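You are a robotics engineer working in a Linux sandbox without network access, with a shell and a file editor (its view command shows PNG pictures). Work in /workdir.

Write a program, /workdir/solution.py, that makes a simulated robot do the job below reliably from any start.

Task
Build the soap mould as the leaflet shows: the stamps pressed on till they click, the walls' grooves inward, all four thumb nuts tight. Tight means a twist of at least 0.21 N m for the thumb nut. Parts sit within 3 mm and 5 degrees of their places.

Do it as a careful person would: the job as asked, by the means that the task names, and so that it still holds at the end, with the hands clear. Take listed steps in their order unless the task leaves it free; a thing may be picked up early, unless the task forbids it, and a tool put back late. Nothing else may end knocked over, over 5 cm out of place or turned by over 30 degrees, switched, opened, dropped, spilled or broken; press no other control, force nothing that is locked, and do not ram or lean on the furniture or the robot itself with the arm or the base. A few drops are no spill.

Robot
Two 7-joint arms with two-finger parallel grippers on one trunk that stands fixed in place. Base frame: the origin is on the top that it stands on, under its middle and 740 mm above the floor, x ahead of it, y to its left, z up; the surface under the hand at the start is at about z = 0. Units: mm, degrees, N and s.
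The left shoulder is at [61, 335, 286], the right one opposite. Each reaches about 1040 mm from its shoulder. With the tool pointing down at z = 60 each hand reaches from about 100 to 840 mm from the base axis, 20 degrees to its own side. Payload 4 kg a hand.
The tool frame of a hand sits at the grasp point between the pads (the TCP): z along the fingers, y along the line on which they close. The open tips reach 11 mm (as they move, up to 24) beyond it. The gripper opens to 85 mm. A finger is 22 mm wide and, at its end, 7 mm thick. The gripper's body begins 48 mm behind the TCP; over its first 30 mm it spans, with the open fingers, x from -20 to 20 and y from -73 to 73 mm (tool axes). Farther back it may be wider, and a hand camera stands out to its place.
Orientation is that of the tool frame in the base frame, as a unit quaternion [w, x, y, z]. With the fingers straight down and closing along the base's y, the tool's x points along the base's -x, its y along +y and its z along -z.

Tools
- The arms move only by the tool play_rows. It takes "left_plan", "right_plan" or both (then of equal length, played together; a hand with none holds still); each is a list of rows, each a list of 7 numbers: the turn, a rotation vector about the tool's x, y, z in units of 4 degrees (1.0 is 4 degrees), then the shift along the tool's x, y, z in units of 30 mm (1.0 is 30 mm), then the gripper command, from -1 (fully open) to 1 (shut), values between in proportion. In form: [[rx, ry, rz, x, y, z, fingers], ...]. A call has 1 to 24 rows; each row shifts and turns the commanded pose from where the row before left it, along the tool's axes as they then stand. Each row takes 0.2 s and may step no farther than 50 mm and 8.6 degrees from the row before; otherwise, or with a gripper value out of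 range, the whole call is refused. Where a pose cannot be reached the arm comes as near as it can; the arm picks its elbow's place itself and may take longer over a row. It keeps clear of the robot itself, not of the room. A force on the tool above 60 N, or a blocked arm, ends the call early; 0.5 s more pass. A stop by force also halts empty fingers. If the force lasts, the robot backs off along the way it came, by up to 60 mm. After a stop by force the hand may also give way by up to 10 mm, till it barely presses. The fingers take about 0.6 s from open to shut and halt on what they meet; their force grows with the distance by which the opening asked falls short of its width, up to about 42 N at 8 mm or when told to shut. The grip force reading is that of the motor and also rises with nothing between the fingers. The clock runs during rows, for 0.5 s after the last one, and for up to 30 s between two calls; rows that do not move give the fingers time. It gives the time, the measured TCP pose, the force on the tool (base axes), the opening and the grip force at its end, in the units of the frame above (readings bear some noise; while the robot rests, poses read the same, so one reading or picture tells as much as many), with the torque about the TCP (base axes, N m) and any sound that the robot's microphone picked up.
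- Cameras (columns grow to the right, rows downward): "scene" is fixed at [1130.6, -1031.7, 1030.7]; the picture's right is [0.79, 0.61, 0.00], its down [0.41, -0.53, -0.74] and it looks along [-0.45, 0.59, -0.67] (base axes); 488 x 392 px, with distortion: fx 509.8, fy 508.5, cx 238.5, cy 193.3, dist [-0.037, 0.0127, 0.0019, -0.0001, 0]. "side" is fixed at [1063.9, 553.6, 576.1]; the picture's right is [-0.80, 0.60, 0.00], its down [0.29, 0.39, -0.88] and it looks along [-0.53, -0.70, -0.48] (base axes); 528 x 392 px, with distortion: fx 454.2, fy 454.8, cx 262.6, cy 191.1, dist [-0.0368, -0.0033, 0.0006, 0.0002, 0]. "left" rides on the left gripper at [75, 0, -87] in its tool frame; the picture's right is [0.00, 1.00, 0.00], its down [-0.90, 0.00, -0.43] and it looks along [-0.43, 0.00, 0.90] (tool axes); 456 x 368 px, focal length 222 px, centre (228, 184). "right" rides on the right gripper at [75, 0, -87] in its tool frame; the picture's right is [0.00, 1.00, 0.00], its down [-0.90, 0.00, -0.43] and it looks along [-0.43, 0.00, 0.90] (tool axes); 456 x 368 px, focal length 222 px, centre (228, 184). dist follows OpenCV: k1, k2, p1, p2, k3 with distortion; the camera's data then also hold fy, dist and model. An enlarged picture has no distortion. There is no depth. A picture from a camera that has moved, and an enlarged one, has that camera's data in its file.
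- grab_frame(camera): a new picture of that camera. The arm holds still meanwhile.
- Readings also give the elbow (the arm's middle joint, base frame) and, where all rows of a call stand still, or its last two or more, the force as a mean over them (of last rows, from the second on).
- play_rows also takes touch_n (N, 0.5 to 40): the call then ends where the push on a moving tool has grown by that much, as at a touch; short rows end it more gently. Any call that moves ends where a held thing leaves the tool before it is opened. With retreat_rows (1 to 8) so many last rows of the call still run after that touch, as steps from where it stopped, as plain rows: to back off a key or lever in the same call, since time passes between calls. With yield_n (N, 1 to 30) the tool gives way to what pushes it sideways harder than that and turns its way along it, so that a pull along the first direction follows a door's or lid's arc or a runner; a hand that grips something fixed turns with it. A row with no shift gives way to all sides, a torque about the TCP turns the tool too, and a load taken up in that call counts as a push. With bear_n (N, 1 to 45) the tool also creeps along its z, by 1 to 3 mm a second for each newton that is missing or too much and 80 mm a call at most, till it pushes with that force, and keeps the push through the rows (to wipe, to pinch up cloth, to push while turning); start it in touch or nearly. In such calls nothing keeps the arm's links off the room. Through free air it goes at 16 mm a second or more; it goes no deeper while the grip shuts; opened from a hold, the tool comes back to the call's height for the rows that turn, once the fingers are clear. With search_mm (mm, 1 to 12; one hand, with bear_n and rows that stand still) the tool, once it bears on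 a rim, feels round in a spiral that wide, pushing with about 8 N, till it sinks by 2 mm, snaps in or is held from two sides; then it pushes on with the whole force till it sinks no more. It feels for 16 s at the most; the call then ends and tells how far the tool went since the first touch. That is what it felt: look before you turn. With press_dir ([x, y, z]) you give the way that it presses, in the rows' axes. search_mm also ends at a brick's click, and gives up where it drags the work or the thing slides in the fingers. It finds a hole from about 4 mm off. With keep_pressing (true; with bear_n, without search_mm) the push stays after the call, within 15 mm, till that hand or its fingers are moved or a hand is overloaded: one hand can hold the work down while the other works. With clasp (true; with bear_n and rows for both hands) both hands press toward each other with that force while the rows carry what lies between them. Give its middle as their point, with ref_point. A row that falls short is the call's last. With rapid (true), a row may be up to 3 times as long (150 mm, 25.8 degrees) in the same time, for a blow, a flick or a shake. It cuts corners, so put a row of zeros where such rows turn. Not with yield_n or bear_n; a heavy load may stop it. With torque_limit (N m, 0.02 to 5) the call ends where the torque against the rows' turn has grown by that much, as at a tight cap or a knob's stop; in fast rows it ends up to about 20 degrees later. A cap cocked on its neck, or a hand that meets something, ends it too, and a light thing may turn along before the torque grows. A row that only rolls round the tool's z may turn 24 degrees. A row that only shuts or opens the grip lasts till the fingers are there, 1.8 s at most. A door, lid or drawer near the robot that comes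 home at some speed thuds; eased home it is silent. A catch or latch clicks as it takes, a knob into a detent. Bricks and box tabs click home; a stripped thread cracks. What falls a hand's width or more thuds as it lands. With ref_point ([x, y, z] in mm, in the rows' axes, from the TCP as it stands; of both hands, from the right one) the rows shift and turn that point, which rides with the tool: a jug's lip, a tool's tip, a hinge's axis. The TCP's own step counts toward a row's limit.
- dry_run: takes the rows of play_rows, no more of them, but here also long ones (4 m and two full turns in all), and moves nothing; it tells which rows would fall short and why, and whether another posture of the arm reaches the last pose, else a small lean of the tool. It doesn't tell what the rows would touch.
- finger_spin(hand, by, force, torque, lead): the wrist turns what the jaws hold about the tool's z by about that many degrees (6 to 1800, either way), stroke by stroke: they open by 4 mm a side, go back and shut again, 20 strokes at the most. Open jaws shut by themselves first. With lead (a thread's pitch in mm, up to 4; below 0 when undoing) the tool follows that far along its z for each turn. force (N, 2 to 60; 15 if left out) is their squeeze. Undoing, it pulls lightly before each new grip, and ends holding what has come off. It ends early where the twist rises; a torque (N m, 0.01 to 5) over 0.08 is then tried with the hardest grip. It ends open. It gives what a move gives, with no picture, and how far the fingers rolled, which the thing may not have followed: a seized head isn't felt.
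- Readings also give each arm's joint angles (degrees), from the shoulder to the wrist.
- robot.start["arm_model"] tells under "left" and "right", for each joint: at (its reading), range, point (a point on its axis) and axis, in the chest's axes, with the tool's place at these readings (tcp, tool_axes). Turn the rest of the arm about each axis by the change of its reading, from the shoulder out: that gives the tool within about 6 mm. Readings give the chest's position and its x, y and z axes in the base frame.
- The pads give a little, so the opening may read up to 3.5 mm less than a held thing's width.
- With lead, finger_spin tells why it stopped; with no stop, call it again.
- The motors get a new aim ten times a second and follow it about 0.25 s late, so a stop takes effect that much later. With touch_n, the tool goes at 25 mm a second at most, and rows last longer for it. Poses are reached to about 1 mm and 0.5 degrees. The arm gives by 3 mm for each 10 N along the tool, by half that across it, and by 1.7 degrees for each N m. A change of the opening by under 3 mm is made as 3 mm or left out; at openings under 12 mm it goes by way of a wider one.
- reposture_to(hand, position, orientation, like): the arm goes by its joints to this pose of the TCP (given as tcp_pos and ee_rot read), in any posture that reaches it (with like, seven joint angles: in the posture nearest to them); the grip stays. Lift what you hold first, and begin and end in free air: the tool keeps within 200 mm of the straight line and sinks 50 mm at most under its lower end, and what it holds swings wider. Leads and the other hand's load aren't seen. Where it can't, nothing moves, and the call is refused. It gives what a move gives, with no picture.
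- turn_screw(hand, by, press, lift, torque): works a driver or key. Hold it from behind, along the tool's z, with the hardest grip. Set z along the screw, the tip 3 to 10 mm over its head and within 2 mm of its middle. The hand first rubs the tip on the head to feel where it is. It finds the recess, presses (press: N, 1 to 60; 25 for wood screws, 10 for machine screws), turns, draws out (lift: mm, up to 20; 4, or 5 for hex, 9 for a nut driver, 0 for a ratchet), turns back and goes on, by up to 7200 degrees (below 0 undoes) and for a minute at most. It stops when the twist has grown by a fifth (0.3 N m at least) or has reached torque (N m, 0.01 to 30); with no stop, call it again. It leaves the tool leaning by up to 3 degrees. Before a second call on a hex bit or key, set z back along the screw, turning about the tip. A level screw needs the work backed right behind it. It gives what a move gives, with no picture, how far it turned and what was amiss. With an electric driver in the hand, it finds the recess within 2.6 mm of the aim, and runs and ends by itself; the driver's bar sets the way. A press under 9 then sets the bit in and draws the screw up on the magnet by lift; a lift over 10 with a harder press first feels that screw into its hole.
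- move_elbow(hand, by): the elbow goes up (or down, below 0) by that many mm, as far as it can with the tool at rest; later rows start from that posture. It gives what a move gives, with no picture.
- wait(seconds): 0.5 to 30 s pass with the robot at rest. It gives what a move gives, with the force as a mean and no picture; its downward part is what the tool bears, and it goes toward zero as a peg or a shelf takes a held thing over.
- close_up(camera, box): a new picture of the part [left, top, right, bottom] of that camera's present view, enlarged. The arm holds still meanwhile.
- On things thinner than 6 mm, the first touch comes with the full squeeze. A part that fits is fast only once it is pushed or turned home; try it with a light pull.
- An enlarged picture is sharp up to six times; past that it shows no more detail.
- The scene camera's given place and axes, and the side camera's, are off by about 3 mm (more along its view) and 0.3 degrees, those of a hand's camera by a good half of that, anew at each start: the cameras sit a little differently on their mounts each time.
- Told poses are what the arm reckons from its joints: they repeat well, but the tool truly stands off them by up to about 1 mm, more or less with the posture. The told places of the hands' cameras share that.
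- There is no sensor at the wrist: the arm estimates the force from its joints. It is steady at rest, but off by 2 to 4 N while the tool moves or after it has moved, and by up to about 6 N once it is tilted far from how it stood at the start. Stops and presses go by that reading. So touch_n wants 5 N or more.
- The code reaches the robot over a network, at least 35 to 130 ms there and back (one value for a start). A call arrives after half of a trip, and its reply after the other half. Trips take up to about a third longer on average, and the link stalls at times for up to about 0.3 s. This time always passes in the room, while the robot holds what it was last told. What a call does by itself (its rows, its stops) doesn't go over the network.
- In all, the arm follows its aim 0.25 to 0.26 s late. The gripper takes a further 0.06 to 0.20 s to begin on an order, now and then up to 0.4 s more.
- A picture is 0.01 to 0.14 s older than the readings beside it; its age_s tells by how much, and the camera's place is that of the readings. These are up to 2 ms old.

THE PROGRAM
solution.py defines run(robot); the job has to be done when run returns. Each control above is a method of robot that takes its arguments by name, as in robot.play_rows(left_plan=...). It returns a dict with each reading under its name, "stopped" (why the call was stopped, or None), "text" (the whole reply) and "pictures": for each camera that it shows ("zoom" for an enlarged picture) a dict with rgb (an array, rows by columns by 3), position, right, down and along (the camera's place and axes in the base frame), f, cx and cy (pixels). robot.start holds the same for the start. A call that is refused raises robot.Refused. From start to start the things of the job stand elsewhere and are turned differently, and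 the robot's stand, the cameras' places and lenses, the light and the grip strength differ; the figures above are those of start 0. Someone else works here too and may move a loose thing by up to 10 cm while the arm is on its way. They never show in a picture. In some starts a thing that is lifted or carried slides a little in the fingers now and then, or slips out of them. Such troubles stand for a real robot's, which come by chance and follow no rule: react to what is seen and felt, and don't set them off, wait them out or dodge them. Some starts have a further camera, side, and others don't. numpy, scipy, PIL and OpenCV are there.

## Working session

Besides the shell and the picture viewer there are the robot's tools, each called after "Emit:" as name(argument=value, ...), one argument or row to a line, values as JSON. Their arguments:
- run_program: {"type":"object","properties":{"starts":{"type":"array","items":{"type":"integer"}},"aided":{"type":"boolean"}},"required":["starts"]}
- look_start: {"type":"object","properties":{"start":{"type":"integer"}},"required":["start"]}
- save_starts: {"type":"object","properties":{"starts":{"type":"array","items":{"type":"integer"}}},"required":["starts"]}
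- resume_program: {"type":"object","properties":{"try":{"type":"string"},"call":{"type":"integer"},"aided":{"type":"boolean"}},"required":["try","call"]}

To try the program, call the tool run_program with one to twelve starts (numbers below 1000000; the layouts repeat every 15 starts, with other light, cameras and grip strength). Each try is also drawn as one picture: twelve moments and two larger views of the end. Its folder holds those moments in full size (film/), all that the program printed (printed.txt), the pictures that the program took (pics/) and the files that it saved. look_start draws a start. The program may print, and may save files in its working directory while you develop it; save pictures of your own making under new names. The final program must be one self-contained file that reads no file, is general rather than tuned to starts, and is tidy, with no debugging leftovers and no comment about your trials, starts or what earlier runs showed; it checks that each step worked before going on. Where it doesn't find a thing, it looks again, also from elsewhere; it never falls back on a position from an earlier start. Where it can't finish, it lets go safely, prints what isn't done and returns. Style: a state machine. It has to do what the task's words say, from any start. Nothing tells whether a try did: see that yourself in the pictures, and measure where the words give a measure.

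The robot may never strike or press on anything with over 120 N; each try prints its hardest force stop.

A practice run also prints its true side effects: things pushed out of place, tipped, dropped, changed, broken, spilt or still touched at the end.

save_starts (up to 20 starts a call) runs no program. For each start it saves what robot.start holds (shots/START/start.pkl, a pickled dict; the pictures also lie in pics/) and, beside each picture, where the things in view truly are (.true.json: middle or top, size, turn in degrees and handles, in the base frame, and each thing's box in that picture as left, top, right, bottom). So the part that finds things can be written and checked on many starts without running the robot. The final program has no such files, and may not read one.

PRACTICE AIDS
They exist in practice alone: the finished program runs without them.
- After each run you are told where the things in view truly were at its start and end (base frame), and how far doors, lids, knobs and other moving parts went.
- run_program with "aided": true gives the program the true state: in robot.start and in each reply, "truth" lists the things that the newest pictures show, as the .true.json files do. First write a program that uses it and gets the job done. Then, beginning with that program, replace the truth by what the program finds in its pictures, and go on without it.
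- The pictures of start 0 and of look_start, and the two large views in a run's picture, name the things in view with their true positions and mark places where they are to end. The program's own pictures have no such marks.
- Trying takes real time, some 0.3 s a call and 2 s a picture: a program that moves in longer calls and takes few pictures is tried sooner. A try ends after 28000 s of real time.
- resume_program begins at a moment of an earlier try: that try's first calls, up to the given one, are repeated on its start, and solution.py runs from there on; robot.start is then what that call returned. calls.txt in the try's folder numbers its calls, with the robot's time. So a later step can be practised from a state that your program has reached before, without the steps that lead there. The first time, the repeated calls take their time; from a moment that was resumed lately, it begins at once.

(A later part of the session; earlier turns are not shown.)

```bash
cd /workdir; cat src/00_head.py src/10_geometry.py src/20_arm.py src/30_picture.py
```

```text
"""Builds the soap mould of the leaflet with two arms and their hand cameras.

Units are mm, degrees and N. A pose is a 4 x 4 matrix. The kit frame lies on the table under
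the middle of the mould's base, x pointing away from the leaflet and y along the base.
"""
import contextlib
import dataclasses
import functools
import itertools
import math

import cv2
import numpy as np
from scipy.spatial.transform import Rotation


# ---------------------------------------------------------------- geometry

X, Y, Z = np.eye(3)
DOWN = np.diag([-1.0, 1.0, -1.0])


def unit(v):
    v = np.asarray(v, float)
    return v / np.maximum(np.linalg.norm(v, axis=-1, keepdims=True), 1e-9)


def turn(vector):
    """Rotation matrix of a rotation vector in degrees."""
    return Rotation.from_rotvec(vector, degrees=True).as_matrix()


def turn_of(rotation):
    return Rotation.from_matrix(rotation).as_rotvec(degrees=True)


def angle_between(a, b):
    return math.degrees(math.acos(np.clip(unit(a) @ unit(b), -1, 1)))


def swing(a, b):
    """The least rotation vector that takes direction a to direction b."""
    axis = np.cross(a, b)
    if np.linalg.norm(axis) < 1e-6:
        axis = np.cross(a, X if abs(unit(a)[0]) < 0.9 else Y)
    return unit(axis) * angle_between(a, b)


def wrap(degrees):
    return (degrees + 180.0) % 360.0 - 180.0


def pose(position=(0, 0, 0), rotation=None):
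    result = np.eye(4)
    result[:3, 3] = position
    if rotation is not None:
        result[:3, :3] = rotation
    return result


def spun(vector):
    return pose(rotation=turn(vector))


def inverse(frame):
    return pose(-frame[:3, :3].T @ frame[:3, 3], frame[:3, :3].T)


def apply(frame, points):
    return np.asarray(points, float) @ frame[:3, :3].T + frame[:3, 3]


def shifted(frame, by):
    return pose(frame[:3, 3] + by, frame[:3, :3])


def backed(frame, by):
    """The frame drawn back along its own z."""
    return frame @ pose(-Z * by)


def apply_each(frames, points):
    """The points as each of many frames places them."""
    frames = np.asarray(frames)
    return points @ frames[:, :3, :3].transpose(0, 2, 1) + frames[:, None, :3, 3]


def nudged(frame, step):
    """The frame moved by step: a shift and a rotation vector, both in its own axes."""
    return frame @ pose(step[:3], turn(step[3:]))


def step_between(a, b):
    relative = inverse(a) @ b
    return np.r_[relative[:3, 3], turn_of(relative[:3, :3])]


def mean_pose(frames):
    mean = np.mean(frames, 0)
    return pose(mean[:3, 3], Rotation.from_matrix(mean[:3, :3]).as_matrix())


def cheapest(costs, surcharge):
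    """The least cost plus surcharge and its index, None if all are endless. surcharge is slow, and not below 0."""
    least, best = math.inf, None
    for index in np.argsort(costs):
        if costs[index] >= least:
            break
        total = costs[index] + surcharge(index)
        if total < least:
            least, best = total, index
    return least, best


def heading(direction):
    return math.degrees(math.atan2(direction[1], direction[0]))


def tool_rotation(yaw, lean=(0, 0, 0)):
    return turn(lean) @ turn(Z * yaw) @ DOWN


def yaw_and_lean(rotation):
    lean = swing(-Z, rotation[:, 2])
    return heading(-(turn(lean).T @ rotation)[:, 0]), lean


# ---------------------------------------------------------------- arms

UPPER_ARM, FOREARM, WRIST_TO_TCP = 420.9, 314.5, 309.5
SWIVELS = (20, 5, 35, -10, 50)
FULL_OPENING = 85.0


class Setback(Exception):
    """A step did not work; the state machine decides what comes next."""


class NoWay(Setback):
    """A hand cannot get to a pose, and has not moved."""


def signed_angle(a, b, axis):
    return np.degrees(np.arctan2((np.cross(a, b) * axis).sum(-1), (a * b).sum(-1)))


class Arm:
    """Kinematics of one arm, taken as a ball shoulder, a hinge elbow and a ball wrist."""

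    def __init__(self, name, start):
        self.side = 1.0 if name == "left" else -1.0
        points = np.array(start["arm_model"][name]["point"])
        self.shoulder = np.array(start["chest position"]) + [*points[0, :2], points[1, 2]]

    def _elbow_axes(self, wrist):
        reach = unit(wrist - self.shoulder)
        up = unit(Z - reach * reach[..., 2:])
        return reach, up, self.side * np.cross(up, reach)

    def swivel_of(self, tool, elbow):
        _, up, out = self._elbow_axes(tool[:3, 3] - WRIST_TO_TCP * tool[:3, 2])
        return math.degrees(math.atan2((elbow - self.shoulder) @ out, (elbow - self.shoulder) @ up))

    def solve(self, tools, swivel):
        """Joint angles, elbows, wrists and slack (degrees to the nearest limit, joint 7 apart).

        An upright upper arm counts as a limit: past it the shoulder winds up.
        """
        along = tools[..., :3, 2]
        wrist = tools[..., :3, 3] - WRIST_TO_TCP * along
        span = np.linalg.norm(wrist - self.shoulder, axis=-1)
        reach, up, out = self._elbow_axes(wrist)
        cosine = np.clip((UPPER_ARM ** 2 + span ** 2 - FOREARM ** 2) / (2 * UPPER_ARM * span), -1, 0.99999)[..., None]
        angle = np.radians(np.asarray(swivel, float))[..., None]
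        upper = cosine * reach + np.sqrt(1 - cosine ** 2) * (np.cos(angle) * up + np.sin(angle) * out)
        elbow = self.shoulder + UPPER_ARM * upper
        fore = unit(wrist - elbow)
        hinge2 = unit(np.cross(Z, upper))
        hinge4 = unit(np.cross(upper, fore))
        hinge6 = unit(np.cross(fore, along))
        joints = np.stack([
            -self.side * np.degrees(np.arctan2(upper[..., 1], upper[..., 0])),
            signed_angle(Z, upper, hinge2),
            self.side * signed_angle(hinge2, hinge4, upper),
            signed_angle(upper, fore, hinge4),
            self.side * signed_angle(hinge4, hinge6, fore),
            signed_angle(fore, along, hinge6),
            self.side * signed_angle(hinge6, -tools[..., :3, 1], along)], -1)
        steepest = np.degrees(np.arcsin(reach[..., 2]) + np.arccos(cosine[..., 0]))
        slack = np.min([(UPPER_ARM + FOREARM - 6 - span) * 0.6, (88 - steepest) * 2.5, 135 - np.abs(joints[..., 0]),
                        144 - joints[..., 3], 150 - np.abs(joints[..., 4]), 117 - joints[..., 5], joints[..., 5] - 10], 0)
        return joints, elbow, wrist, slack

    def slack(self, tools):
        return self.solve(np.asarray(tools), SWIVELS[0])[3].min()

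    def ease(self, tools):
        """How comfortably each pose is reached: degrees of slack, below 0 if out of reach."""
        best = []
        for swivel in SWIVELS:
            joints, _, _, slack = self.solve(tools, swivel)
            best.append(np.minimum(slack, (160 - np.abs(joints[..., 6])) * 0.7) - 0.25 * abs(swivel - SWIVELS[0]))
        return np.max(best, axis=0)

    def strain(self, tools):
        """A cost for each pose that grows near the arm's limits and is endless beyond them."""
        ease = self.ease(np.asarray(tools))
        return np.where(ease > 2, 1.5 * np.maximum(20 - ease, 0), math.inf)

    def sweep(self, start, goal, yaw_change, step=45.0):
        """Like glide, but with the wrist on an arc round the shoulder."""
        for share in 0.85 ** np.arange(20):
            way = np.array([start, *glide(start, goal, yaw_change, step * share, 8 * share)])
            wrists = (way[:, :2, 3] - WRIST_TO_TCP * way[:, :2, 2] - self.shoulder[:2]) @ (1, 1j)
            moves = np.exp(np.linspace(*np.log(wrists[[0, -1]]), len(way))) - wrists
            way[:, :2, 3] += np.column_stack([moves.real, moves.imag])
            if np.linalg.norm(np.diff(way[:, :3, 3], axis=0), axis=1).max() <= step:
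                break
        return list(way[1:])


def glide(start, goal, yaw_change=None, step=45.0, turn_step=8.0):
    """Poses along a straight way from start to goal, the turn split into yaw and lean."""
    yaw, lean = yaw_and_lean(start[:3, :3])
    goal_yaw, goal_lean = yaw_and_lean(goal[:3, :3])
    if yaw_change is None:
        yaw_change = wrap(goal_yaw - yaw)
    way = goal[:3, 3] - start[:3, 3]
    bend = np.linalg.norm(goal_lean - lean)
    angle = math.hypot(yaw_change, bend) + 0.5 * bend * math.radians(np.linalg.norm(lean + goal_lean) / 2)
    count = max(1, math.ceil(np.linalg.norm(way) / step), math.ceil(angle / turn_step))
    return [pose(start[:3, 3] + t * way, tool_rotation(yaw + t * yaw_change, lean + t * (goal_lean - lean)))
            for t in np.arange(1, count + 1) / count]


class Link:
    """The robot, with its newest readings."""

    def __init__(self, robot):
        self.robot = robot
        self.readings = dict(robot.start)
        self.heard = ""

    def call(self, control, **arguments):
        try:
            reply = getattr(self.robot, control)(**arguments)
        except self.robot.Refused as refusal:
            raise Setback(f"{control} was refused: {refusal}") from refusal
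        self.readings.update(reply)
        self.heard += "".join(line for line in reply["text"].splitlines() if line.startswith("heard"))
        return reply


class Hand:
    """One arm with its gripper and camera."""

    def __init__(self, link, name):
        self.link, self.name = link, name
        self.arm = Arm(name, link.readings)
        self.command = -1.0
        self.lens = Lens(link.robot.start["pictures"][name], self.tool)

    def read(self, what):
        return np.array(self.link.readings[f"{self.name}_{what}"], float)

    @property
    def tool(self):
        w, x, y, z = self.read("ee_rot")
        return pose(self.read("tcp_pos"), Rotation.from_quat([x, y, z, w]).as_matrix())

    @property
    def opening(self):
        return float(self.read("opening"))

    @property
    def swivel(self):
        return self.arm.swivel_of(self.tool, self.read("elbow"))

    def play(self, poses, rest=0, **options):
        """Goes through the poses, counted from where the tool stands, and gives the last reply."""
        rows, before = [], self.tool
        for after in poses:
            step = step_between(before, after)
            rows.append([*(step[3:] / 4).tolist(), *(step[:3] / 30).tolist(), self.command])
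            before = after
        rows += [[0.0] * 6 + [self.command]] * rest
        for first in range(0, len(rows), 24):
            reply = self.link.call("play_rows", **{f"{self.name}_plan": rows[first:first + 24]}, **options)
            if reply["stopped"]:
                break
        return reply

    def yaw_change(self, start, goal):
        """The turn about the upright from start to goal, the way round for which the wrist has room."""
        change = wrap(yaw_and_lean(goal[:3, :3])[0] - yaw_and_lean(start[:3, :3])[0])
        way = np.array([self.tool, start, *glide(start, goal, change)])
        rolls = np.unwrap(self.arm.solve(way, np.linspace(self.swivel, SWIVELS[0], len(way)))[0][:, 6], period=360)
        end = self.read("joint angles")[6] + rolls[-1] - rolls[0]
        return change + (abs(end) > 185) * self.arm.side * math.copysign(360, end)

    def miss(self, goal):
        step = step_between(self.tool, goal)
        return np.linalg.norm(step[:3]), np.linalg.norm(step[3:])

    def open_to(self, width):
        self.command = float(np.interp(width, [0, 7.6, 20.9, 42.8, 51.2, 69.0, FULL_OPENING],
                                       [1, 0.8, 0.5, 0, -0.2, -0.6, -1]))
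        self.play([], rest=1)

    def picture(self, box):
        reply = self.link.call("close_up", camera=self.name, box=[float(v) for v in box])
        return Picture(reply["pictures"]["zoom"], self.lens, self.tool, self.opening)

    def picture_of(self, points):
        """A picture enlarged on the points."""
        pixels = self.lens.pixels(apply(inverse(self.tool), points))
        middle = (pixels.min(0) + pixels.max(0)).clip(0, 2 * self.lens.size) / 2
        half = np.maximum(np.abs(pixels.clip(0, self.lens.size) - middle).max(0) + 10, self.lens.size / 12)
        return self.picture([*(middle - half).clip(0, self.lens.size * 5 / 6), *(middle + half).clip(self.lens.size / 6, self.lens.size)])


# ---------------------------------------------------------------- pictures

CLEAR_EDGE = 0.03
DIRECTIONS = 16


def direction_index(ways):
    return np.round(np.arctan2(ways[..., 1], ways[..., 0]) / np.pi * DIRECTIONS).astype(int) % DIRECTIONS


def camera_pose(data):
    axes = np.array([data["right"], data["down"], data["along"]], float).T
    return pose(data["position"], Rotation.from_matrix(axes).as_matrix())


def lookup(image, pixels):
    """Values of an image at pixel positions of any shape, zero outside."""
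    flat = np.asarray(pixels, np.float32).reshape(-1, 2)
    grid = np.zeros((-(-max(len(flat), 1) // 1024) * 1024, 2), np.float32)
    grid[:len(flat)] = flat
    values = cv2.remap(image, grid.reshape(-1, 1024, 2), None, cv2.INTER_LINEAR)
    return values.reshape(len(grid), -1)[:len(flat)].reshape(pixels.shape[:-1] + image.shape[2:])


class Lens:
    """A hand camera: its told place on the tool, its true place seen from there, and its colour cast."""

    def __init__(self, data, tool):
        self.mount, self.fix = inverse(tool) @ camera_pose(data), np.eye(4)
        self.focal, self.centre = data["f"], np.array([data["cx"], data["cy"]])
        self.size = np.array(np.shape(data["rgb"])[1::-1], float)
        self.grey = np.array([0.04, 0.08], np.float32)

    def pixels(self, points):
        """Where points, given in the tool's frame, lie in the whole view."""
        local = apply(inverse(self.mount @ self.fix), points)
        return self.centre + self.focal * local[..., :2] / np.maximum(local[..., 2:], 10)


class Picture:
    """A picture without distortion, with the camera and the hand as they stood."""

    def __init__(self, data, lens, reading, opening):
        self.data, self.rgb = data, np.asarray(data["rgb"])
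        self.focal = float(data["f"])
        self.centre = np.array([data["cx"], data["cy"]], float) - 0.5
        self.size = np.array(self.rgb.shape[1::-1], float)
        self.told, self.lens, self.reading, self.opening = camera_pose(data), lens, reading, opening
        self.jaw_margin = 1.0
        smooth = cv2.GaussianBlur(self.rgb.astype(np.float32), (0, 0), 0.9)
        level = cv2.GaussianBlur(smooth.mean(2), (0, 0), 4)[..., None] + 40
        self.slope_u = cv2.Scharr(smooth, cv2.CV_32F, 1, 0, scale=1 / 32) / level
        self.slope_v = cv2.Scharr(smooth, cv2.CV_32F, 0, 1, scale=1 / 32) / level

    def coarse(self, point, scale):
        """A smaller copy that has so many pixels to a mm at the point."""
        factor = min(scale * np.linalg.norm(point - self.eye) / self.focal, 1.0)
        data = {key: self.data[key] * factor for key in ("f", "cx", "cy")}
        data["rgb"] = cv2.resize(self.rgb, None, fx=factor, fy=factor, interpolation=cv2.INTER_AREA)
        return Picture(self.data | data, self.lens, self.reading, self.opening)

    @property
    def camera(self):
        return self.told @ self.lens.fix

    @property
    def tool(self):
        """The tool's pose, which the camera's data give more finely than the arm's reading."""
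        return self.told @ inverse(self.lens.mount)

    @property
    def eye(self):
        return self.camera[:3, 3]

    def project(self, points):
        """Pixels and depths of points."""
        local = apply(inverse(self.camera), points)
        depth = np.maximum(local[..., 2], 1.0)
        return self.centre + self.focal * local[..., :2] / depth[..., None], depth

    def holds(self, pixels, margin=2):
        inside = (pixels >= margin) & (pixels <= self.size - 1 - margin)
        return inside[..., 0] & inside[..., 1]

    def misses(self, points, others=()):
        """Whether each point lies outside the picture, or behind the hand or one of the placed shapes."""
        missed = ~self.holds(self.project(points)[0], 4)
        jaws = jaws_shape(round(self.opening)), self.tool, self.jaw_margin
        for shape, place, grow in [jaws, *((*other, -0.5) for other in others)]:
            back = inverse(place)
            missed[~missed] = shape.hides(apply(back, points[~missed]), apply(back, self.eye), grow)
        return missed

    def rays(self, pixels):
        flat = (np.asarray(pixels, float) - self.centre) / self.focal
        return unit(np.concatenate([flat, np.ones_like(flat[..., :1])], -1) @ self.camera[:3, :3].T)

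    def edge_strength(self, pixels, normals):
        """Relative change of colour across the normals, less the change along the edge."""
        du, dv = lookup(self.slope_u, pixels), lookup(self.slope_v, pixels)
        across = du * normals[..., :1] + dv * normals[..., 1:]
        along = dv * normals[..., :1] - du * normals[..., 1:]
        return np.sqrt((across ** 2).sum(-1)), np.sqrt((along ** 2).sum(-1))

    def edge_maps(self):
        """For each of several edge directions, how clearly each pixel lies on such an edge (0 to 255)."""
        uu, uv, vv = ((a * b).sum(2) for a, b in itertools.combinations_with_replacement((self.slope_u, self.slope_v), 2))
        maps = []
        for angle in np.arange(DIRECTIONS) * np.pi / DIRECTIONS:
            c, s = math.cos(angle), math.sin(angle)
            along = np.maximum(uu * c * c + 2 * uv * c * s + vv * s * s, 0)
            strength = np.maximum(np.sqrt(np.maximum(uu + vv - along, 0)) - np.sqrt(along) - 0.004, 0)
            maps.append((255 * strength / (strength + CLEAR_EDGE)).astype(np.uint8))
        return np.array(maps)

    def marks(self, pixels, ways):
        """How clearly (0 to 1) each pixel lies on an edge that runs the given way."""
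        inside = self.holds(pixels)
        column, row = np.moveaxis((pixels * inside[..., None] + 0.5).astype(np.int32), -1, 0)
        return self.edge_maps[direction_index(ways), row, column] * inside / np.float32(255)

    def line_marks(self, starts, ends, count):
        """For lines in space: the summed edge marks of so many points on each, and how many are in view."""
        a, b = (self.project(points)[0].astype(np.float32)[..., None, :] for points in (starts, ends))
        pixels = a + (b - a) * ((np.arange(count, dtype=np.float32) + 0.5) / count)[:, None]
        return self.marks(pixels, b - a).sum(-1), self.holds(pixels).sum(-1)

    def chroma(self):
        """The logarithms of red over green and of green over blue."""
        logs = np.log(cv2.GaussianBlur(self.rgb.astype(np.float32), (0, 0), 0.7) + 4)
        return logs[..., :2] - logs[..., 1:]

    def tint(self, colour, pixels):
        """How well (0 to 1) the pixels match a colour, given as a range of chroma and a tolerance."""
        low, high, tolerance = colour
        chroma = lookup(self.chroma, pixels) - self.lens.grey
        off = np.maximum(np.maximum(low - chroma, chroma - high), 0)
        return np.exp(-0.5 * (off ** 2).sum(-1) / tolerance ** 2) * self.holds(pixels)

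    def contrast(self, radius):
        """How much (0 to 1) each pixel differs from most of those within the radius."""
        logs = (40 * np.log(self.rgb + np.float32(20))).astype(np.uint8)
        off = (logs.astype(np.float32) - cv2.medianBlur(logs, 2 * int(radius) + 1)) / 40
        return 1 - np.exp(-(off.mean(2) / 0.28) ** 2 - ((np.diff(off) / 0.2) ** 2).sum(2))
```

```bash
cd /workdir; cat src/40_shapes.py src/45_kinds.py src/50_fitting.py src/52_scene.py
```

```text
# ---------------------------------------------------------------- shapes

class Shape:
    """Boxes (low, high) and upright drums (x, y, radius, foot, top), with the edges to look for."""

    def __init__(self, boxes=(), drums=(), lines=(), rings=(), spacing=3.0):
        self.boxes = np.array(boxes, float).reshape(-1, 2, 3)
        self.drums = np.array(drums, float).reshape(-1, 5)
        self.spacing = spacing
        points, tangents = [np.zeros((0, 3))], [np.zeros((0, 3))]
        for a, b in np.array(lines, float).reshape(-1, 2, 3):
            count = max(2, round(np.linalg.norm(b - a) / spacing))
            points.append(a + (b - a) * ((np.arange(count) + 0.5) / count)[:, None])
            tangents.append(np.tile(unit(b - a), (count, 1)))
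        for x, y, z, radius in rings:
            angles = np.linspace(0, 2 * np.pi, max(14, round(2 * np.pi * radius / spacing)), endpoint=False)
            outward = np.stack([np.cos(angles), np.sin(angles), 0 * angles], 1)
            points.append([x, y, z] + radius * outward)
            tangents.append(np.cross(Z, outward))
        self.points, self.tangents = np.concatenate(points), np.concatenate(tangents)
        corners = [*self.boxes.reshape(-1, 3)]
        for x, y, radius, foot, top in self.drums:
            corners += [(x - radius, y - radius, foot), (x + radius, y + radius, top)]
        self.low, self.high = np.min(corners, 0), np.max(corners, 0)

    def edges(self, eye):
        """Points on the edges that an eye (in the shape's frame) sees, and their directions."""
        points, tangents = [self.points], [self.tangents]
        for x, y, radius, foot, top in self.drums:
            toward = eye[:2] - (x, y)
            if np.linalg.norm(toward) < 0.2 * abs(eye[2] - top) + radius:
                continue
            count = max(2, round((top - foot) / self.spacing))
            heights = foot + (top - foot) * (np.arange(count) + 0.5) / count
            for side in (-1, 1):
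                angle = math.atan2(toward[1], toward[0]) + side * math.acos(radius / np.linalg.norm(toward))
                points.append([x + radius * math.cos(angle), y + radius * math.sin(angle), 0] + heights[:, None] * Z)
                tangents.append(np.tile(Z, (count, 1)))
        points, tangents = np.concatenate(points), np.concatenate(tangents)
        seen = ~self.hides(points, eye, -0.15)
        return points[seen], tangents[seen]

    def hides(self, points, eye, grow=0.0):
        """Whether the shape, grown a little, lies between each point and the eye."""
        way = eye - points
        way = np.where(np.abs(way) < 1e-6, 1e-6, way)[:, None]
        start = points[:, None]
        hidden = np.zeros(len(points), bool)
        if len(self.boxes):
            a, b = (self.boxes[:, 0] - grow - start) / way, (self.boxes[:, 1] + grow - start) / way
            enter, leave = np.minimum(a, b).max(-1), np.maximum(a, b).min(-1)
            hidden |= ((leave > np.maximum(enter, 0)) & (enter < 1)).any(1)
        if len(self.drums):
            offset = start[..., :2] - self.drums[:, :2]
            speed = (way[..., :2] ** 2).sum(-1)
            nearest = -(offset * way[..., :2]).sum(-1) / speed
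            half = nearest ** 2 - ((offset ** 2).sum(-1) - (self.drums[:, 2] + grow) ** 2) / speed
            root = np.sqrt(np.maximum(half, 0))
            a = (self.drums[:, 3] - grow - start[..., 2]) / way[..., 2]
            b = (self.drums[:, 4] + grow - start[..., 2]) / way[..., 2]
            enter, leave = np.maximum(nearest - root, np.minimum(a, b)), np.minimum(nearest + root, np.maximum(a, b))
            hidden |= ((half > 0) & (leave > np.maximum(enter, 0)) & (enter < 1)).any(1)
        return hidden

    def distance(self, points):
        """Distance of each point from the shape, below 0 inside."""
        points = points[..., None, :]
        gaps = [np.maximum(self.boxes[:, 0] - points, points - self.boxes[:, 1])]
        radial = np.linalg.norm(points[..., :2] - self.drums[:, :2], axis=-1) - self.drums[:, 2]
        axial = np.maximum(self.drums[:, 3] - points[..., 2], points[..., 2] - self.drums[:, 4])
        gaps.append(np.stack([radial, axial, np.full_like(axial, -1e3)], -1))
        gaps = np.concatenate(gaps, -2)
        return (np.linalg.norm(np.maximum(gaps, 0), axis=-1) + np.minimum(gaps.max(-1), 0)).min(-1)

    @functools.cache
    def skin(self, spacing):
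        """Points spread over the faces of all boxes and drums."""
        points = []
        for low, high in self.boxes:
            ticks = [np.linspace(a, b, max(2, math.ceil((b - a) / spacing) + 1)) for a, b in zip(low, high)]
            grid = np.stack(np.meshgrid(*ticks), -1).reshape(-1, 3)
            points.append(grid[((grid == low) | (grid == high)).any(1)])
        for x, y, radius, foot, top in self.drums:
            levels = np.linspace(foot, top, max(2, math.ceil((top - foot) / spacing) + 1))
            circles = [(radius, z) for z in levels]
            circles += [(r, z) for r in np.arange(radius - spacing, 0, -spacing) for z in (foot, top)]
            for r, z in circles:
                angles = np.linspace(0, 2 * np.pi, max(6, round(2 * np.pi * r / spacing)), endpoint=False)
                points.append(np.stack([x + r * np.cos(angles), y + r * np.sin(angles), z + 0 * angles], 1))
        return np.concatenate(points)


def box_lines(low, high):
    corners = list(itertools.product(*zip(low, high)))
    return [(a, b) for a, b in itertools.combinations(corners, 2) if sum(p != q for p, q in zip(a, b)) == 1]


def wall_shape(half_length, half_thickness, depth, grooves, holes=()):
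    """A wall with grooves (middle, width) down its +y face; they flare at the top."""
    back, face, floor, top = -half_thickness, half_thickness, half_thickness - depth, 22.5
    body = ((-half_length, back, -top), (half_length, floor, top))
    boxes = [body]
    lines = [line for line in box_lines(*body) if line[0][1] == back]
    cuts = [-half_length] + [m + s * w / 2 for m, w in grooves for s in (-1, 1)] + [half_length]
    for left, right in zip(cuts[::2], cuts[1::2]):
        boxes.append(((left, floor - 1, -top), (right, face, top - 0.1)))
        flared = [x if abs(x) == half_length else x + s * GROOVE_FLARE for x, s in ((left, 1), (right, -1))]
        for z, ends in ((-top, (left, right)), (top, flared)):
            lines.append(((ends[0], face, z), (ends[1], face, z)))
            lines += [((x, floor + 0.6, z), (x, face - 0.6, z)) for x in ends]
        lines += [((x, face, -top), (x, face, top - GROOVE_FLARE)) for x in (left, right)]
    for middle, width in grooves:
        lines += [((middle - width / 2, floor, z), (middle + width / 2, floor, z)) for z in (-top, top)]
    rings = [(x, (back + floor) / 2, z, 3.6) for x in holes for z in (-top, top)]
    return Shape(boxes, lines=lines, rings=rings)


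def flares_of(wall):
    """The edges that the flares of its grooves make on a wall's top."""
    lines = [((x, low[1] + 1.7, wall.high[2]), (x, high[1] - 0.7, wall.high[2])) for low, high in wall.boxes[1:]
             for x in (low[0] + GROOVE_FLARE, high[0] - GROOVE_FLARE) if abs(x) < wall.high[0] - 5]
    return Shape(wall.boxes, lines=lines, spacing=0.5)


def divider_shape(half_length, notches, side):
    """A divider with notches in its upper (side 1) or lower (side -1) half."""
    cuts = [-half_length] + [m + s * SLOT / 2 for m in notches for s in (-1, 1)] + [half_length]
    spine = ((-half_length, -2, min(0, -21 * side)), (half_length, 2, max(0, -21 * side)))
    boxes, lines = [spine], [line for line in box_lines(*spine) if line[0][2] or line[1][2]]
    for left, right in zip(cuts[::2], cuts[1::2]):
        tooth = ((left, -2, min(-side, 21 * side)), (right, 2, max(-side, 21 * side)))
        boxes.append(tooth)
        lines += [line for line in box_lines(*tooth) if max(abs(line[0][2]), abs(line[1][2])) > 1]
    return Shape(boxes, lines=lines)


def tip_reach(opening):
    """How far the finger tips reach beyond the TCP."""
    return -29.4 + 0.935 * math.sqrt(57.15 ** 2 - (opening / 2 - 5.1) ** 2)


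def finger_boxes(opening):
    half, tip = opening / 2, tip_reach(opening)
    for x, inner, outer, back, front in ((11, half, half + 7, tip - 37.5, tip),
                                         (8, half + 6, half + 13.5, tip - 42, tip - 6.5),
                                         (8, half + 6, half + 20, tip - 42, tip - 22),
                                         (15, half - 1, half + 35, tip - 60, tip - 39),
                                         (19, min(half, 8), 64 + opening / 8, -97, tip - 58)):
        yield (-x, inner, back), (x, outer, front)
        yield (-x, -outer, back), (x, -inner, front)


@functools.cache
def jaws_shape(opening):
    """What of the hand stands in its own camera's view."""
    return Shape([((-20, -45, -100), (20, 45, -52)), *finger_boxes(opening)])


@functools.cache
def gripper_shape(opening):
    """The whole hand with its camera, up to the wrist."""
    boxes = [((-20, -45, -100), (20, 45, -48)), ((35, -14, -125), (99, 14, -82)),
             ((35, -47, -177), (82, 47, -130)), ((-56, -25, -123), (-31, 25, -82))]
    return Shape([*boxes, *finger_boxes(opening)], [(0, 0, 38, -160, -98), (0, 0, 46, -330, -160)])


def pad_shape(opening):
    """The edges of the finger pads that the hand's own camera sees."""
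    half, tip = opening / 2 + 0.13, tip_reach(opening) - 0.1
    lines = []
    for side in (-1, 1):
        lines += [((11, side * (half + y), tip - 35), (11, side * (half + y), tip - 7)) for y in (0, 1.57, 6.64)]
        lines += [((-5, side * half, tip), (5, side * half, tip)),
                  ((-11, side * half, tip - 25), (-11, side * half, tip - 8)),
                  ((11, side * (half + 2), tip - 37.5), (11, side * (half + 6), tip - 37.5))]
    return Shape([((-1, -1, -50), (1, 1, -49))], lines=lines, spacing=1.5)


GROOVE_FLARE, SLOT = 1.5, 5.3
MAT_TOP, BASE_TOP, PEG_TOP, ROD_TOP = 14.0, 32.0, 37.3, 105.0
WALL_TOP, BAR_TOP = BASE_TOP + 45, BASE_TOP + 57
MAT_LOW, MAT_HIGH = (-112.5, -389.5, 0.0), (216.0, 390.0, MAT_TOP)
PEGS = [(x, y) for x in (-39.0, 39.0) for y in (-56.0, 0.0, 56.0)]
RODS = [(x, y) for x in (-89.0, 89.0) for y in (-108.0, 108.0)]
ROD_POINTS = np.array([(x, y, z) for x, y in RODS for z in np.linspace(BASE_TOP, ROD_TOP - 2, 12)])
PLATE = ((-104.8, -129.9, MAT_TOP), (104.8, 129.9, BASE_TOP - 1))
BAR_BOX = ((-102, -18, -6), (102, 18, 6))

BASE = Shape([PLATE], [(x, y, 3, BASE_TOP, ROD_TOP - 1) for x, y in RODS],
             [line for line in box_lines(*PLATE) if min(line[0][2], line[1][2]) > MAT_TOP],
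             [(x, y, PEG_TOP, 2.75) for x, y in PEGS] + [(x, y, ROD_TOP, 2) for x, y in RODS], spacing=5)
MAT = Shape([(MAT_LOW, MAT_HIGH)], lines=[line for line in box_lines(MAT_LOW, MAT_HIGH) if line[0][2]], spacing=10)
RACKS = Shape([((2.3 - half_x, y + side * apart - 2.5, MAT_TOP), (2.3 + half_x, y + side * apart + 2.5, MAT_TOP + 12))
               for half_x, apart, ys in ((50, 10.5, (-232.3, -176.3)), (60, 6.5, (170, 210, 250)))
               for y in ys for side in (-1, 1)]
              + [((x - 3, y - 20, MAT_TOP), (x + 3, y + 20, MAT_TOP + 10)) for x in (-58, 62) for y in (300, 364)])
LONG_WALL = wall_shape(122, 10.5, 5, [(-88, 13.4), (-28, SLOT), (28, SLOT), (88, 13.4)], (-108, 108))
SHORT_WALL = wall_shape(79.5, 6, 4, [(0, SLOT)])
LONG_DIVIDER = divider_shape(85, (-28, 28), 1)
CROSS_DIVIDER = divider_shape(79.5, (0,), -1)
BAR = Shape([BAR_BOX], lines=box_lines(*BAR_BOX), rings=[(x, 0, z, 3.8) for x in (-89, 89) for z in (-6, 6)])
STAMP = Shape(drums=[(0, 0, 15, -6, 4.8)], spacing=2,
              rings=[(0, 0, -6, 6), (0, 0, -6, 15), (0, 0, 4.8, 15), (0, 0, 6, 14.1), (0, 0, 6, 3)])
STAMP_HOLE = Shape([((-10, -10, -6), (10, 10, 5))], rings=[(0, 0, -6, 6), (0, 0, -4.5, 3.7)], spacing=1)
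NUT = Shape(drums=[(0, 0, 14, -4.5, 4.5), (0, 0, 8, -9.5, -4)], spacing=1.5,
            rings=[(0, 0, 4.5, 14), (0, 0, -4.5, 14), (0, 0, 4.5, 3.3), (0, 0, -9.5, 8), (0, 0, -9.5, 4.65)])

# ---------------------------------------------------------------- the kit, as the leaflet shows it

HALF_TURNS = (np.eye(4), spun(Y * 180), spun(Z * 180), spun(X * 180))
ANY_TURN = tuple(spun(Z * yaw) for yaw in range(0, 360, 15))
YELLOW = ((0.08, 0.75), (0.5, 3.0), 0.07)


@dataclasses.dataclass(frozen=True, eq=False)
class Kind:
    """A sort of part.

    seats: where such parts belong, in the kit frame. entry: how far above its seat a part first meets
    the rest. halt: how far above its seat it stops before it is pressed or screwed home.
    twins: the turns that leave it the same. cue: the small marks that tell which way is up, where
    the outline doesn't. colour: as Picture.tint takes it.
    """

    name: str
    shape: Shape
    colour: tuple
    seats: list
    entry: float
    twins: tuple = HALF_TURNS[:1]
    halt: float = 0.0
    cue: Shape = None

    @property
    def is_round(self):
        return not len(self.shape.boxes)


def seat(x, y, z, yaw=0.0):
    return pose((x, y, z), turn(Z * yaw))


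def stamp_kind(name, colour, pegs):
    seats = [seat(x, y, BASE_TOP + 6) for x, y in pegs]
    return Kind(f"{name} stamp", STAMP, colour, seats, 5.5, ANY_TURN, 1.5, STAMP_HOLE)


STAMPS = [stamp_kind("honey", YELLOW, [(-39, -56), (39, 56)]),
          stamp_kind("mint", ((-0.9, 0.4), (-0.4, 0.9), 0.08), [(-39, 0), (39, 0)]),
          stamp_kind("lavender", ((0.2, -0.8), (0.55, -0.35), 0.08), [(-39, 56), (39, -56)])]
SLABS = [Kind("long wall", LONG_WALL, ((0.3, 0.22), (0.42, 0.36), 0.04),
              [seat(86.5, 0, BASE_TOP + 22.5, 90), seat(-86.5, 0, BASE_TOP + 22.5, -90)], ROD_TOP - BASE_TOP,
              cue=flares_of(LONG_WALL)),
         Kind("short wall", SHORT_WALL, ((0.2, 0.37), (0.36, 0.55), 0.04),
              [seat(0, 88, BASE_TOP + 22.5, 180), seat(0, -88, BASE_TOP + 22.5)], 45.0, cue=flares_of(SHORT_WALL)),
         Kind("long divider", LONG_DIVIDER, ((-0.06, -0.05), (0.12, 0.2), 0.04),
              [seat(0, 0, BASE_TOP + 21, 90)], 45.0, HALF_TURNS[::2]),
         Kind("cross divider", CROSS_DIVIDER, ((-0.65, -0.04), (-0.3, 0.07), 0.05),
              [seat(0, 28, BASE_TOP + 21), seat(0, -28, BASE_TOP + 21)], 45.0, HALF_TURNS[::2]),
         Kind("clamp bar", BAR, ((-0.27, 0.15), (-0.12, 0.32), 0.04),
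              [seat(0, 108, WALL_TOP + 6), seat(0, -108, WALL_TOP + 6)], ROD_TOP - WALL_TOP, HALF_TURNS)]
NUTS = Kind("thumb nut", NUT, YELLOW, [seat(x, y, BAR_TOP + 9.5) for x, y in RODS], ROD_TOP - BAR_TOP, ANY_TURN, 6.0)
STEPS = [STAMPS, *([kind] for kind in SLABS), [NUTS]]

# ---------------------------------------------------------------- fitting shapes to pictures

def seen_edges(shape, place, picture, others):
    """Edge points of a placed shape that the picture shows, in the shape's frame."""
    points, tangents = shape.edges(apply(inverse(place), picture.eye))
    seen = ~picture.misses(apply(place, points), others)
    return points[seen], tangents[seen]


def edge_geometry(points, tangents, place, picture):
    """Pixels, edge normals, pixels per mm, and how a step of the shape or the camera moves each edge."""
    relative = inverse(picture.camera) @ place
    local = apply(relative, points)
    ray = local / local[:, 2:]
    plane = np.cross(ray, tangents @ relative[:3, :3].T)
    plane /= np.maximum(np.linalg.norm(plane[:, :2], axis=1, keepdims=True), 1e-9)
    scale = picture.focal / local[:, 2]
    pull = plane * scale[:, None]
    push = pull @ relative[:3, :3]
    jacobian = np.concatenate([push, np.radians(np.cross(points, push)), -pull, -np.radians(np.cross(local, pull))], 1)
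    return picture.centre + picture.focal * ray[:, :2], plane[:, :2], scale, jacobian


def nearest_edges(picture, pixels, normals, reach):
    """For each pixel the offset along its normal to the likeliest edge within reach, and its merit."""
    steps = np.arange(-math.ceil(reach.max()) - 1, math.ceil(reach.max()) + 2)
    sideways = normals[:, ::-1] * (1, -1)
    spots = pixels[:, None] + steps[:, None] * normals[:, None]
    across, along = np.mean([picture.edge_strength(spots + s * sideways[:, None], normals[:, None])
                             for s in (-1.0, 1.0)], 0)
    before, middle, after = across[:, :-2], across[:, 1:-1], across[:, 2:]
    strength = np.maximum(middle - along[:, 1:-1] - 0.004, 0)
    merit = strength / (strength + CLEAR_EDGE) * (middle >= before) * (middle > after)
    best = (merit * np.exp(-1.5 * (steps[1:-1] / reach[:, None]) ** 2)).argmax(1)
    pick = np.arange(len(best)), best
    between = 0.5 * (before - after)[pick] / np.minimum((before - 2 * middle + after)[pick], -1e-9)
    return steps[1:-1][best] + np.clip(between, -0.5, 0.5), merit[pick]


def match_edges(picture, points, tangents, place, span):
    """One row for each edge point: its jacobian (12), its offset, its weight and the reach searched."""
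    pixels, normals, scale, jacobian = edge_geometry(points, tangents, place, picture)
    limit = np.clip(span * scale, 1.5, 40)
    offsets, merit = nearest_edges(picture, pixels, normals, limit)
    return np.column_stack([jacobian, offsets, merit / (1 + (0.3 * scale) ** 2), limit])


def robust_step(jacobian, rows, doubt, drift):
    """The step that best closes the offsets of matched edges, with little heed to stray matches."""
    offsets, merit, limit = rows[:, -3:].T
    prior, step = 1 / np.asarray(doubt, float) ** 2, np.zeros(len(doubt))
    for width in (0.8, 0.5, 0.35):
        weight = merit / (1 + ((offsets - jacobian @ step) / (width * limit)) ** 2) ** 2
        step = np.linalg.solve(jacobian.T * weight @ jacobian + np.diag(prior),
                               jacobian.T @ (weight * offsets) - prior * drift)
    return step


def fit_edges(shape, start, pictures, others=(), reach=3.0, doubt=(5, 5, 5, 5, 5, 5), rounds=7):
    """Moves a shape till its edges lie on those in the pictures.

    doubt tells how far the start may be off, along and about the shape's axes.
    """
    place = start
    for count, span in enumerate(np.geomspace(reach, min(reach, 0.5), rounds)):
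        if count in (0, rounds // 2):
            views = [(picture, *seen_edges(shape, place, picture, others)) for picture in pictures]
            views = [view for view in views if len(view[1])]
        if not views:
            break
        rows = np.concatenate([match_edges(*view, place, span) for view in views])
        place = nudged(place, robust_step(rows[:, :6], rows, doubt, step_between(start, place)))
    return place


def edge_marks(shape, place, picture, others=(), slack=0.4):
    """How well (0 to 1) the picture bears out each edge point of a placed shape, and the edges' normals."""
    points, tangents = seen_edges(shape, place, picture, others)
    if not len(points):
        return np.zeros(0), np.zeros((0, 2))
    pixels, normals, scale, _ = edge_geometry(points, tangents, place, picture)
    limit = np.maximum(slack * scale, 1.0)
    offsets, merit = nearest_edges(picture, pixels, normals, limit)
    return np.minimum(1.8 * merit, 1) * np.exp(-0.5 * (offsets / limit) ** 2), normals


def edge_support(shape, place, pictures, others=(), slack=0.4):
    """The share (0 to 1) of a placed shape's edges that the pictures bear out, and their number."""
    marks = np.concatenate([np.zeros(0)] + [edge_marks(shape, place, picture, others, slack)[0] for picture in pictures])
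    return marks.sum() / (len(marks) + 5), len(marks)


def calibrate(lens, kit, base_pictures, finger_pictures):
    """Finds how a hand camera truly sits, from its own finger pads and the base. Gives the base's pose."""
    lens.mount = mean_pose([inverse(picture.reading) @ picture.told for picture in base_pictures + finger_pictures])
    pads, pad_slack, base = pad_shape(finger_pictures[0].opening), np.eye(4), kit
    doubt = (2, 2, 2, 0.2, 0.2, 0.2) + (0.1, 0.1, 0.1, 0.1, 0.1, 0.1) + (5, 5, 1, 0.1, 0.1, 2)
    lens.fix = find_pads(lens, pads, finger_pictures)
    for span in (10, 8, 6, 4, 3, 2, 1.4, 1, 0.7, 0.5, 0.5):
        views = [(p, *pads.edges(lens.mount[:3, 3]), p.tool @ pad_slack, min(span, 0.7)) for p in finger_pictures]
        views += [(p, *seen_edges(BASE, base, p, ()), base, span) for p in base_pictures]
        rows = [match_edges(*view) if len(view[1]) else np.zeros((0, 15)) for view in views]
        on_pad = np.concatenate([np.full((len(r), 1), i < len(finger_pictures)) for i, r in enumerate(rows)])
        rows = np.concatenate(rows)
        jacobian = np.column_stack([rows[:, 6:12], rows[:, :6] * on_pad, rows[:, :6] * ~on_pad])
        rows[:, 13] *= np.where(on_pad[:, 0], 1.0, 0.1)
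        drift = np.r_[step_between(np.eye(4), lens.fix), step_between(np.eye(4), pad_slack), step_between(kit, base)]
        step = robust_step(jacobian, rows, doubt, drift)
        lens.fix, pad_slack, base = nudged(lens.fix, step[:6]), nudged(pad_slack, step[6:12]), nudged(base, step[12:])
    return base


def find_pads(lens, pads, pictures):
    """The shift of the camera under which the pads' edges fall best on those in the pictures."""
    lens.fix = np.eye(4)
    shifts = np.stack(np.meshgrid(*[np.arange(-6, 6.1, 0.4)] * 2, np.arange(-6, 6.1, 1.0)), -1).reshape(-1, 3)
    score = -0.05 * (shifts ** 2).sum(1)
    for picture in pictures:
        _, normals, _, _ = edge_geometry(pads.points, pads.tangents, picture.tool, picture)
        points = apply(picture.tool, pads.points) - (shifts @ picture.camera[:3, :3].T)[:, None]
        across, _ = picture.edge_strength(picture.project(points)[0], normals)
        score += (across / (across + CLEAR_EDGE)).sum(1)
    return pose(shifts[score.argmax()])

# ---------------------------------------------------------------- the scene

TABLE = Shape([((-900, -900, -60), (900, 900, 0))])
LEAFLET_ZONE = Shape([((-150, -320, -20), (6, 320, 320))])
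LEAFLET_FOOT = pose((-165, 0, 0), turn(Y * -27.4))


def corners(shape, place):
    return apply(place, list(itertools.product(*zip(shape.low, shape.high))))


def gap(points, obstacles, least=30.0):
    """The least distance between the points and any of the placed shapes, if it is under least."""
    points = points.reshape(-1, 3)
    low, high = points.min(0), points.max(0)
    for shape, place in obstacles:
        bounds = corners(shape, place)
        if (bounds.min(0) - high > least).any() or (low - bounds.max(0) > least).any():
            continue
        local = apply(inverse(place), points[points[:, 2] < bounds[:, 2].max() + least])
        near = local[(np.maximum(shape.low - local, local - shape.high) < least).all(1)]
        if len(near):
            least = min(least, shape.distance(near).min())
    return least


def shape_gap(shape, place, obstacles):
    """How far a placed shape is from the obstacles, below 0 if it reaches into one."""
    return gap(apply(place, shape.skin(8.0 if len(shape.boxes) else 3.0)), obstacles)


@dataclasses.dataclass(eq=False)
class Part:
    """A part of the kit. place is in the base frame; seat is set once it is in the mould."""

    kind: Kind
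    place: np.ndarray
    seat: np.ndarray = None
    home: bool = False
    inspected: bool = False


class Scene:
    """What is known of the table.

    mat and kit are the frames of the mat and of the mould's base. felt lists what fingers ran into,
    and empty the points where a close look did not find the part that was expected.
    """

    def __init__(self, arms):
        self.posts = Shape(drums=[(0, 0, 52, 0, 120), (0, 0, 32, 0, 900),
                                  *((*arm.shoulder[:2], 60, 0, 330) for arm in arms)])
        self.mat = self.kit = None
        self.parts, self.felt, self.empty = [], [], []

    def move_kit(self, kit):
        for part in self.parts:
            if part.seat is not None:
                part.place = kit @ inverse(self.kit) @ part.place
        self.kit = kit

    def seated(self, kind=None):
        return [part for part in self.parts if part.seat is not None and kind in (None, part.kind)]

    def free_seats(self, kind):
        return [seat for seat in kind.seats if not any(part.seat is seat for part in self.seated(kind))]

    def fitted(self, kind, seat):
        """A seat in the base frame, moved along with the seated parts that take this one's ends and middle."""
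        spots = apply(seat, np.outer((-1, 0, 1), X * kind.shape.high[0]))
        moves, weights = np.zeros((3, 3)), np.array([1.0, 0.0, 1.0])
        for (index, spot), part in itertools.product(enumerate(spots), self.seated()):
            local = apply(inverse(part.seat), spot)
            if (np.abs(local) < part.kind.shape.high).all():
                moves[index] = (apply(inverse(self.kit) @ part.place, local) - spot) * (1, 1, 0)
                weights[index] = 1 + index % 2
        rotation = turn(swing(spots[2] - spots[0], (spots + moves)[2] - (spots + moves)[0]))
        return self.kit @ pose(seat[:3, 3] + weights @ moves / weights.sum(), rotation @ seat[:3, :3])

    def things(self, *left_out):
        """The shapes of what is on the table with their poses, but for the parts left out."""
        if self.kit is None:
            return [(TABLE, np.eye(4))]
        parts = [(part.kind.shape, part.place) for part in self.parts if part not in left_out]
        return [(TABLE, self.mat), (MAT, self.mat), (RACKS, self.mat), (BASE, self.kit), *parts]

    def obstacles(self, *left_out):
        zones = [] if self.mat is None else [(LEAFLET_ZONE, self.mat @ LEAFLET_FOOT)]
        return [*self.things(*left_out), *zones, *self.felt, (self.posts, np.eye(4))]
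```

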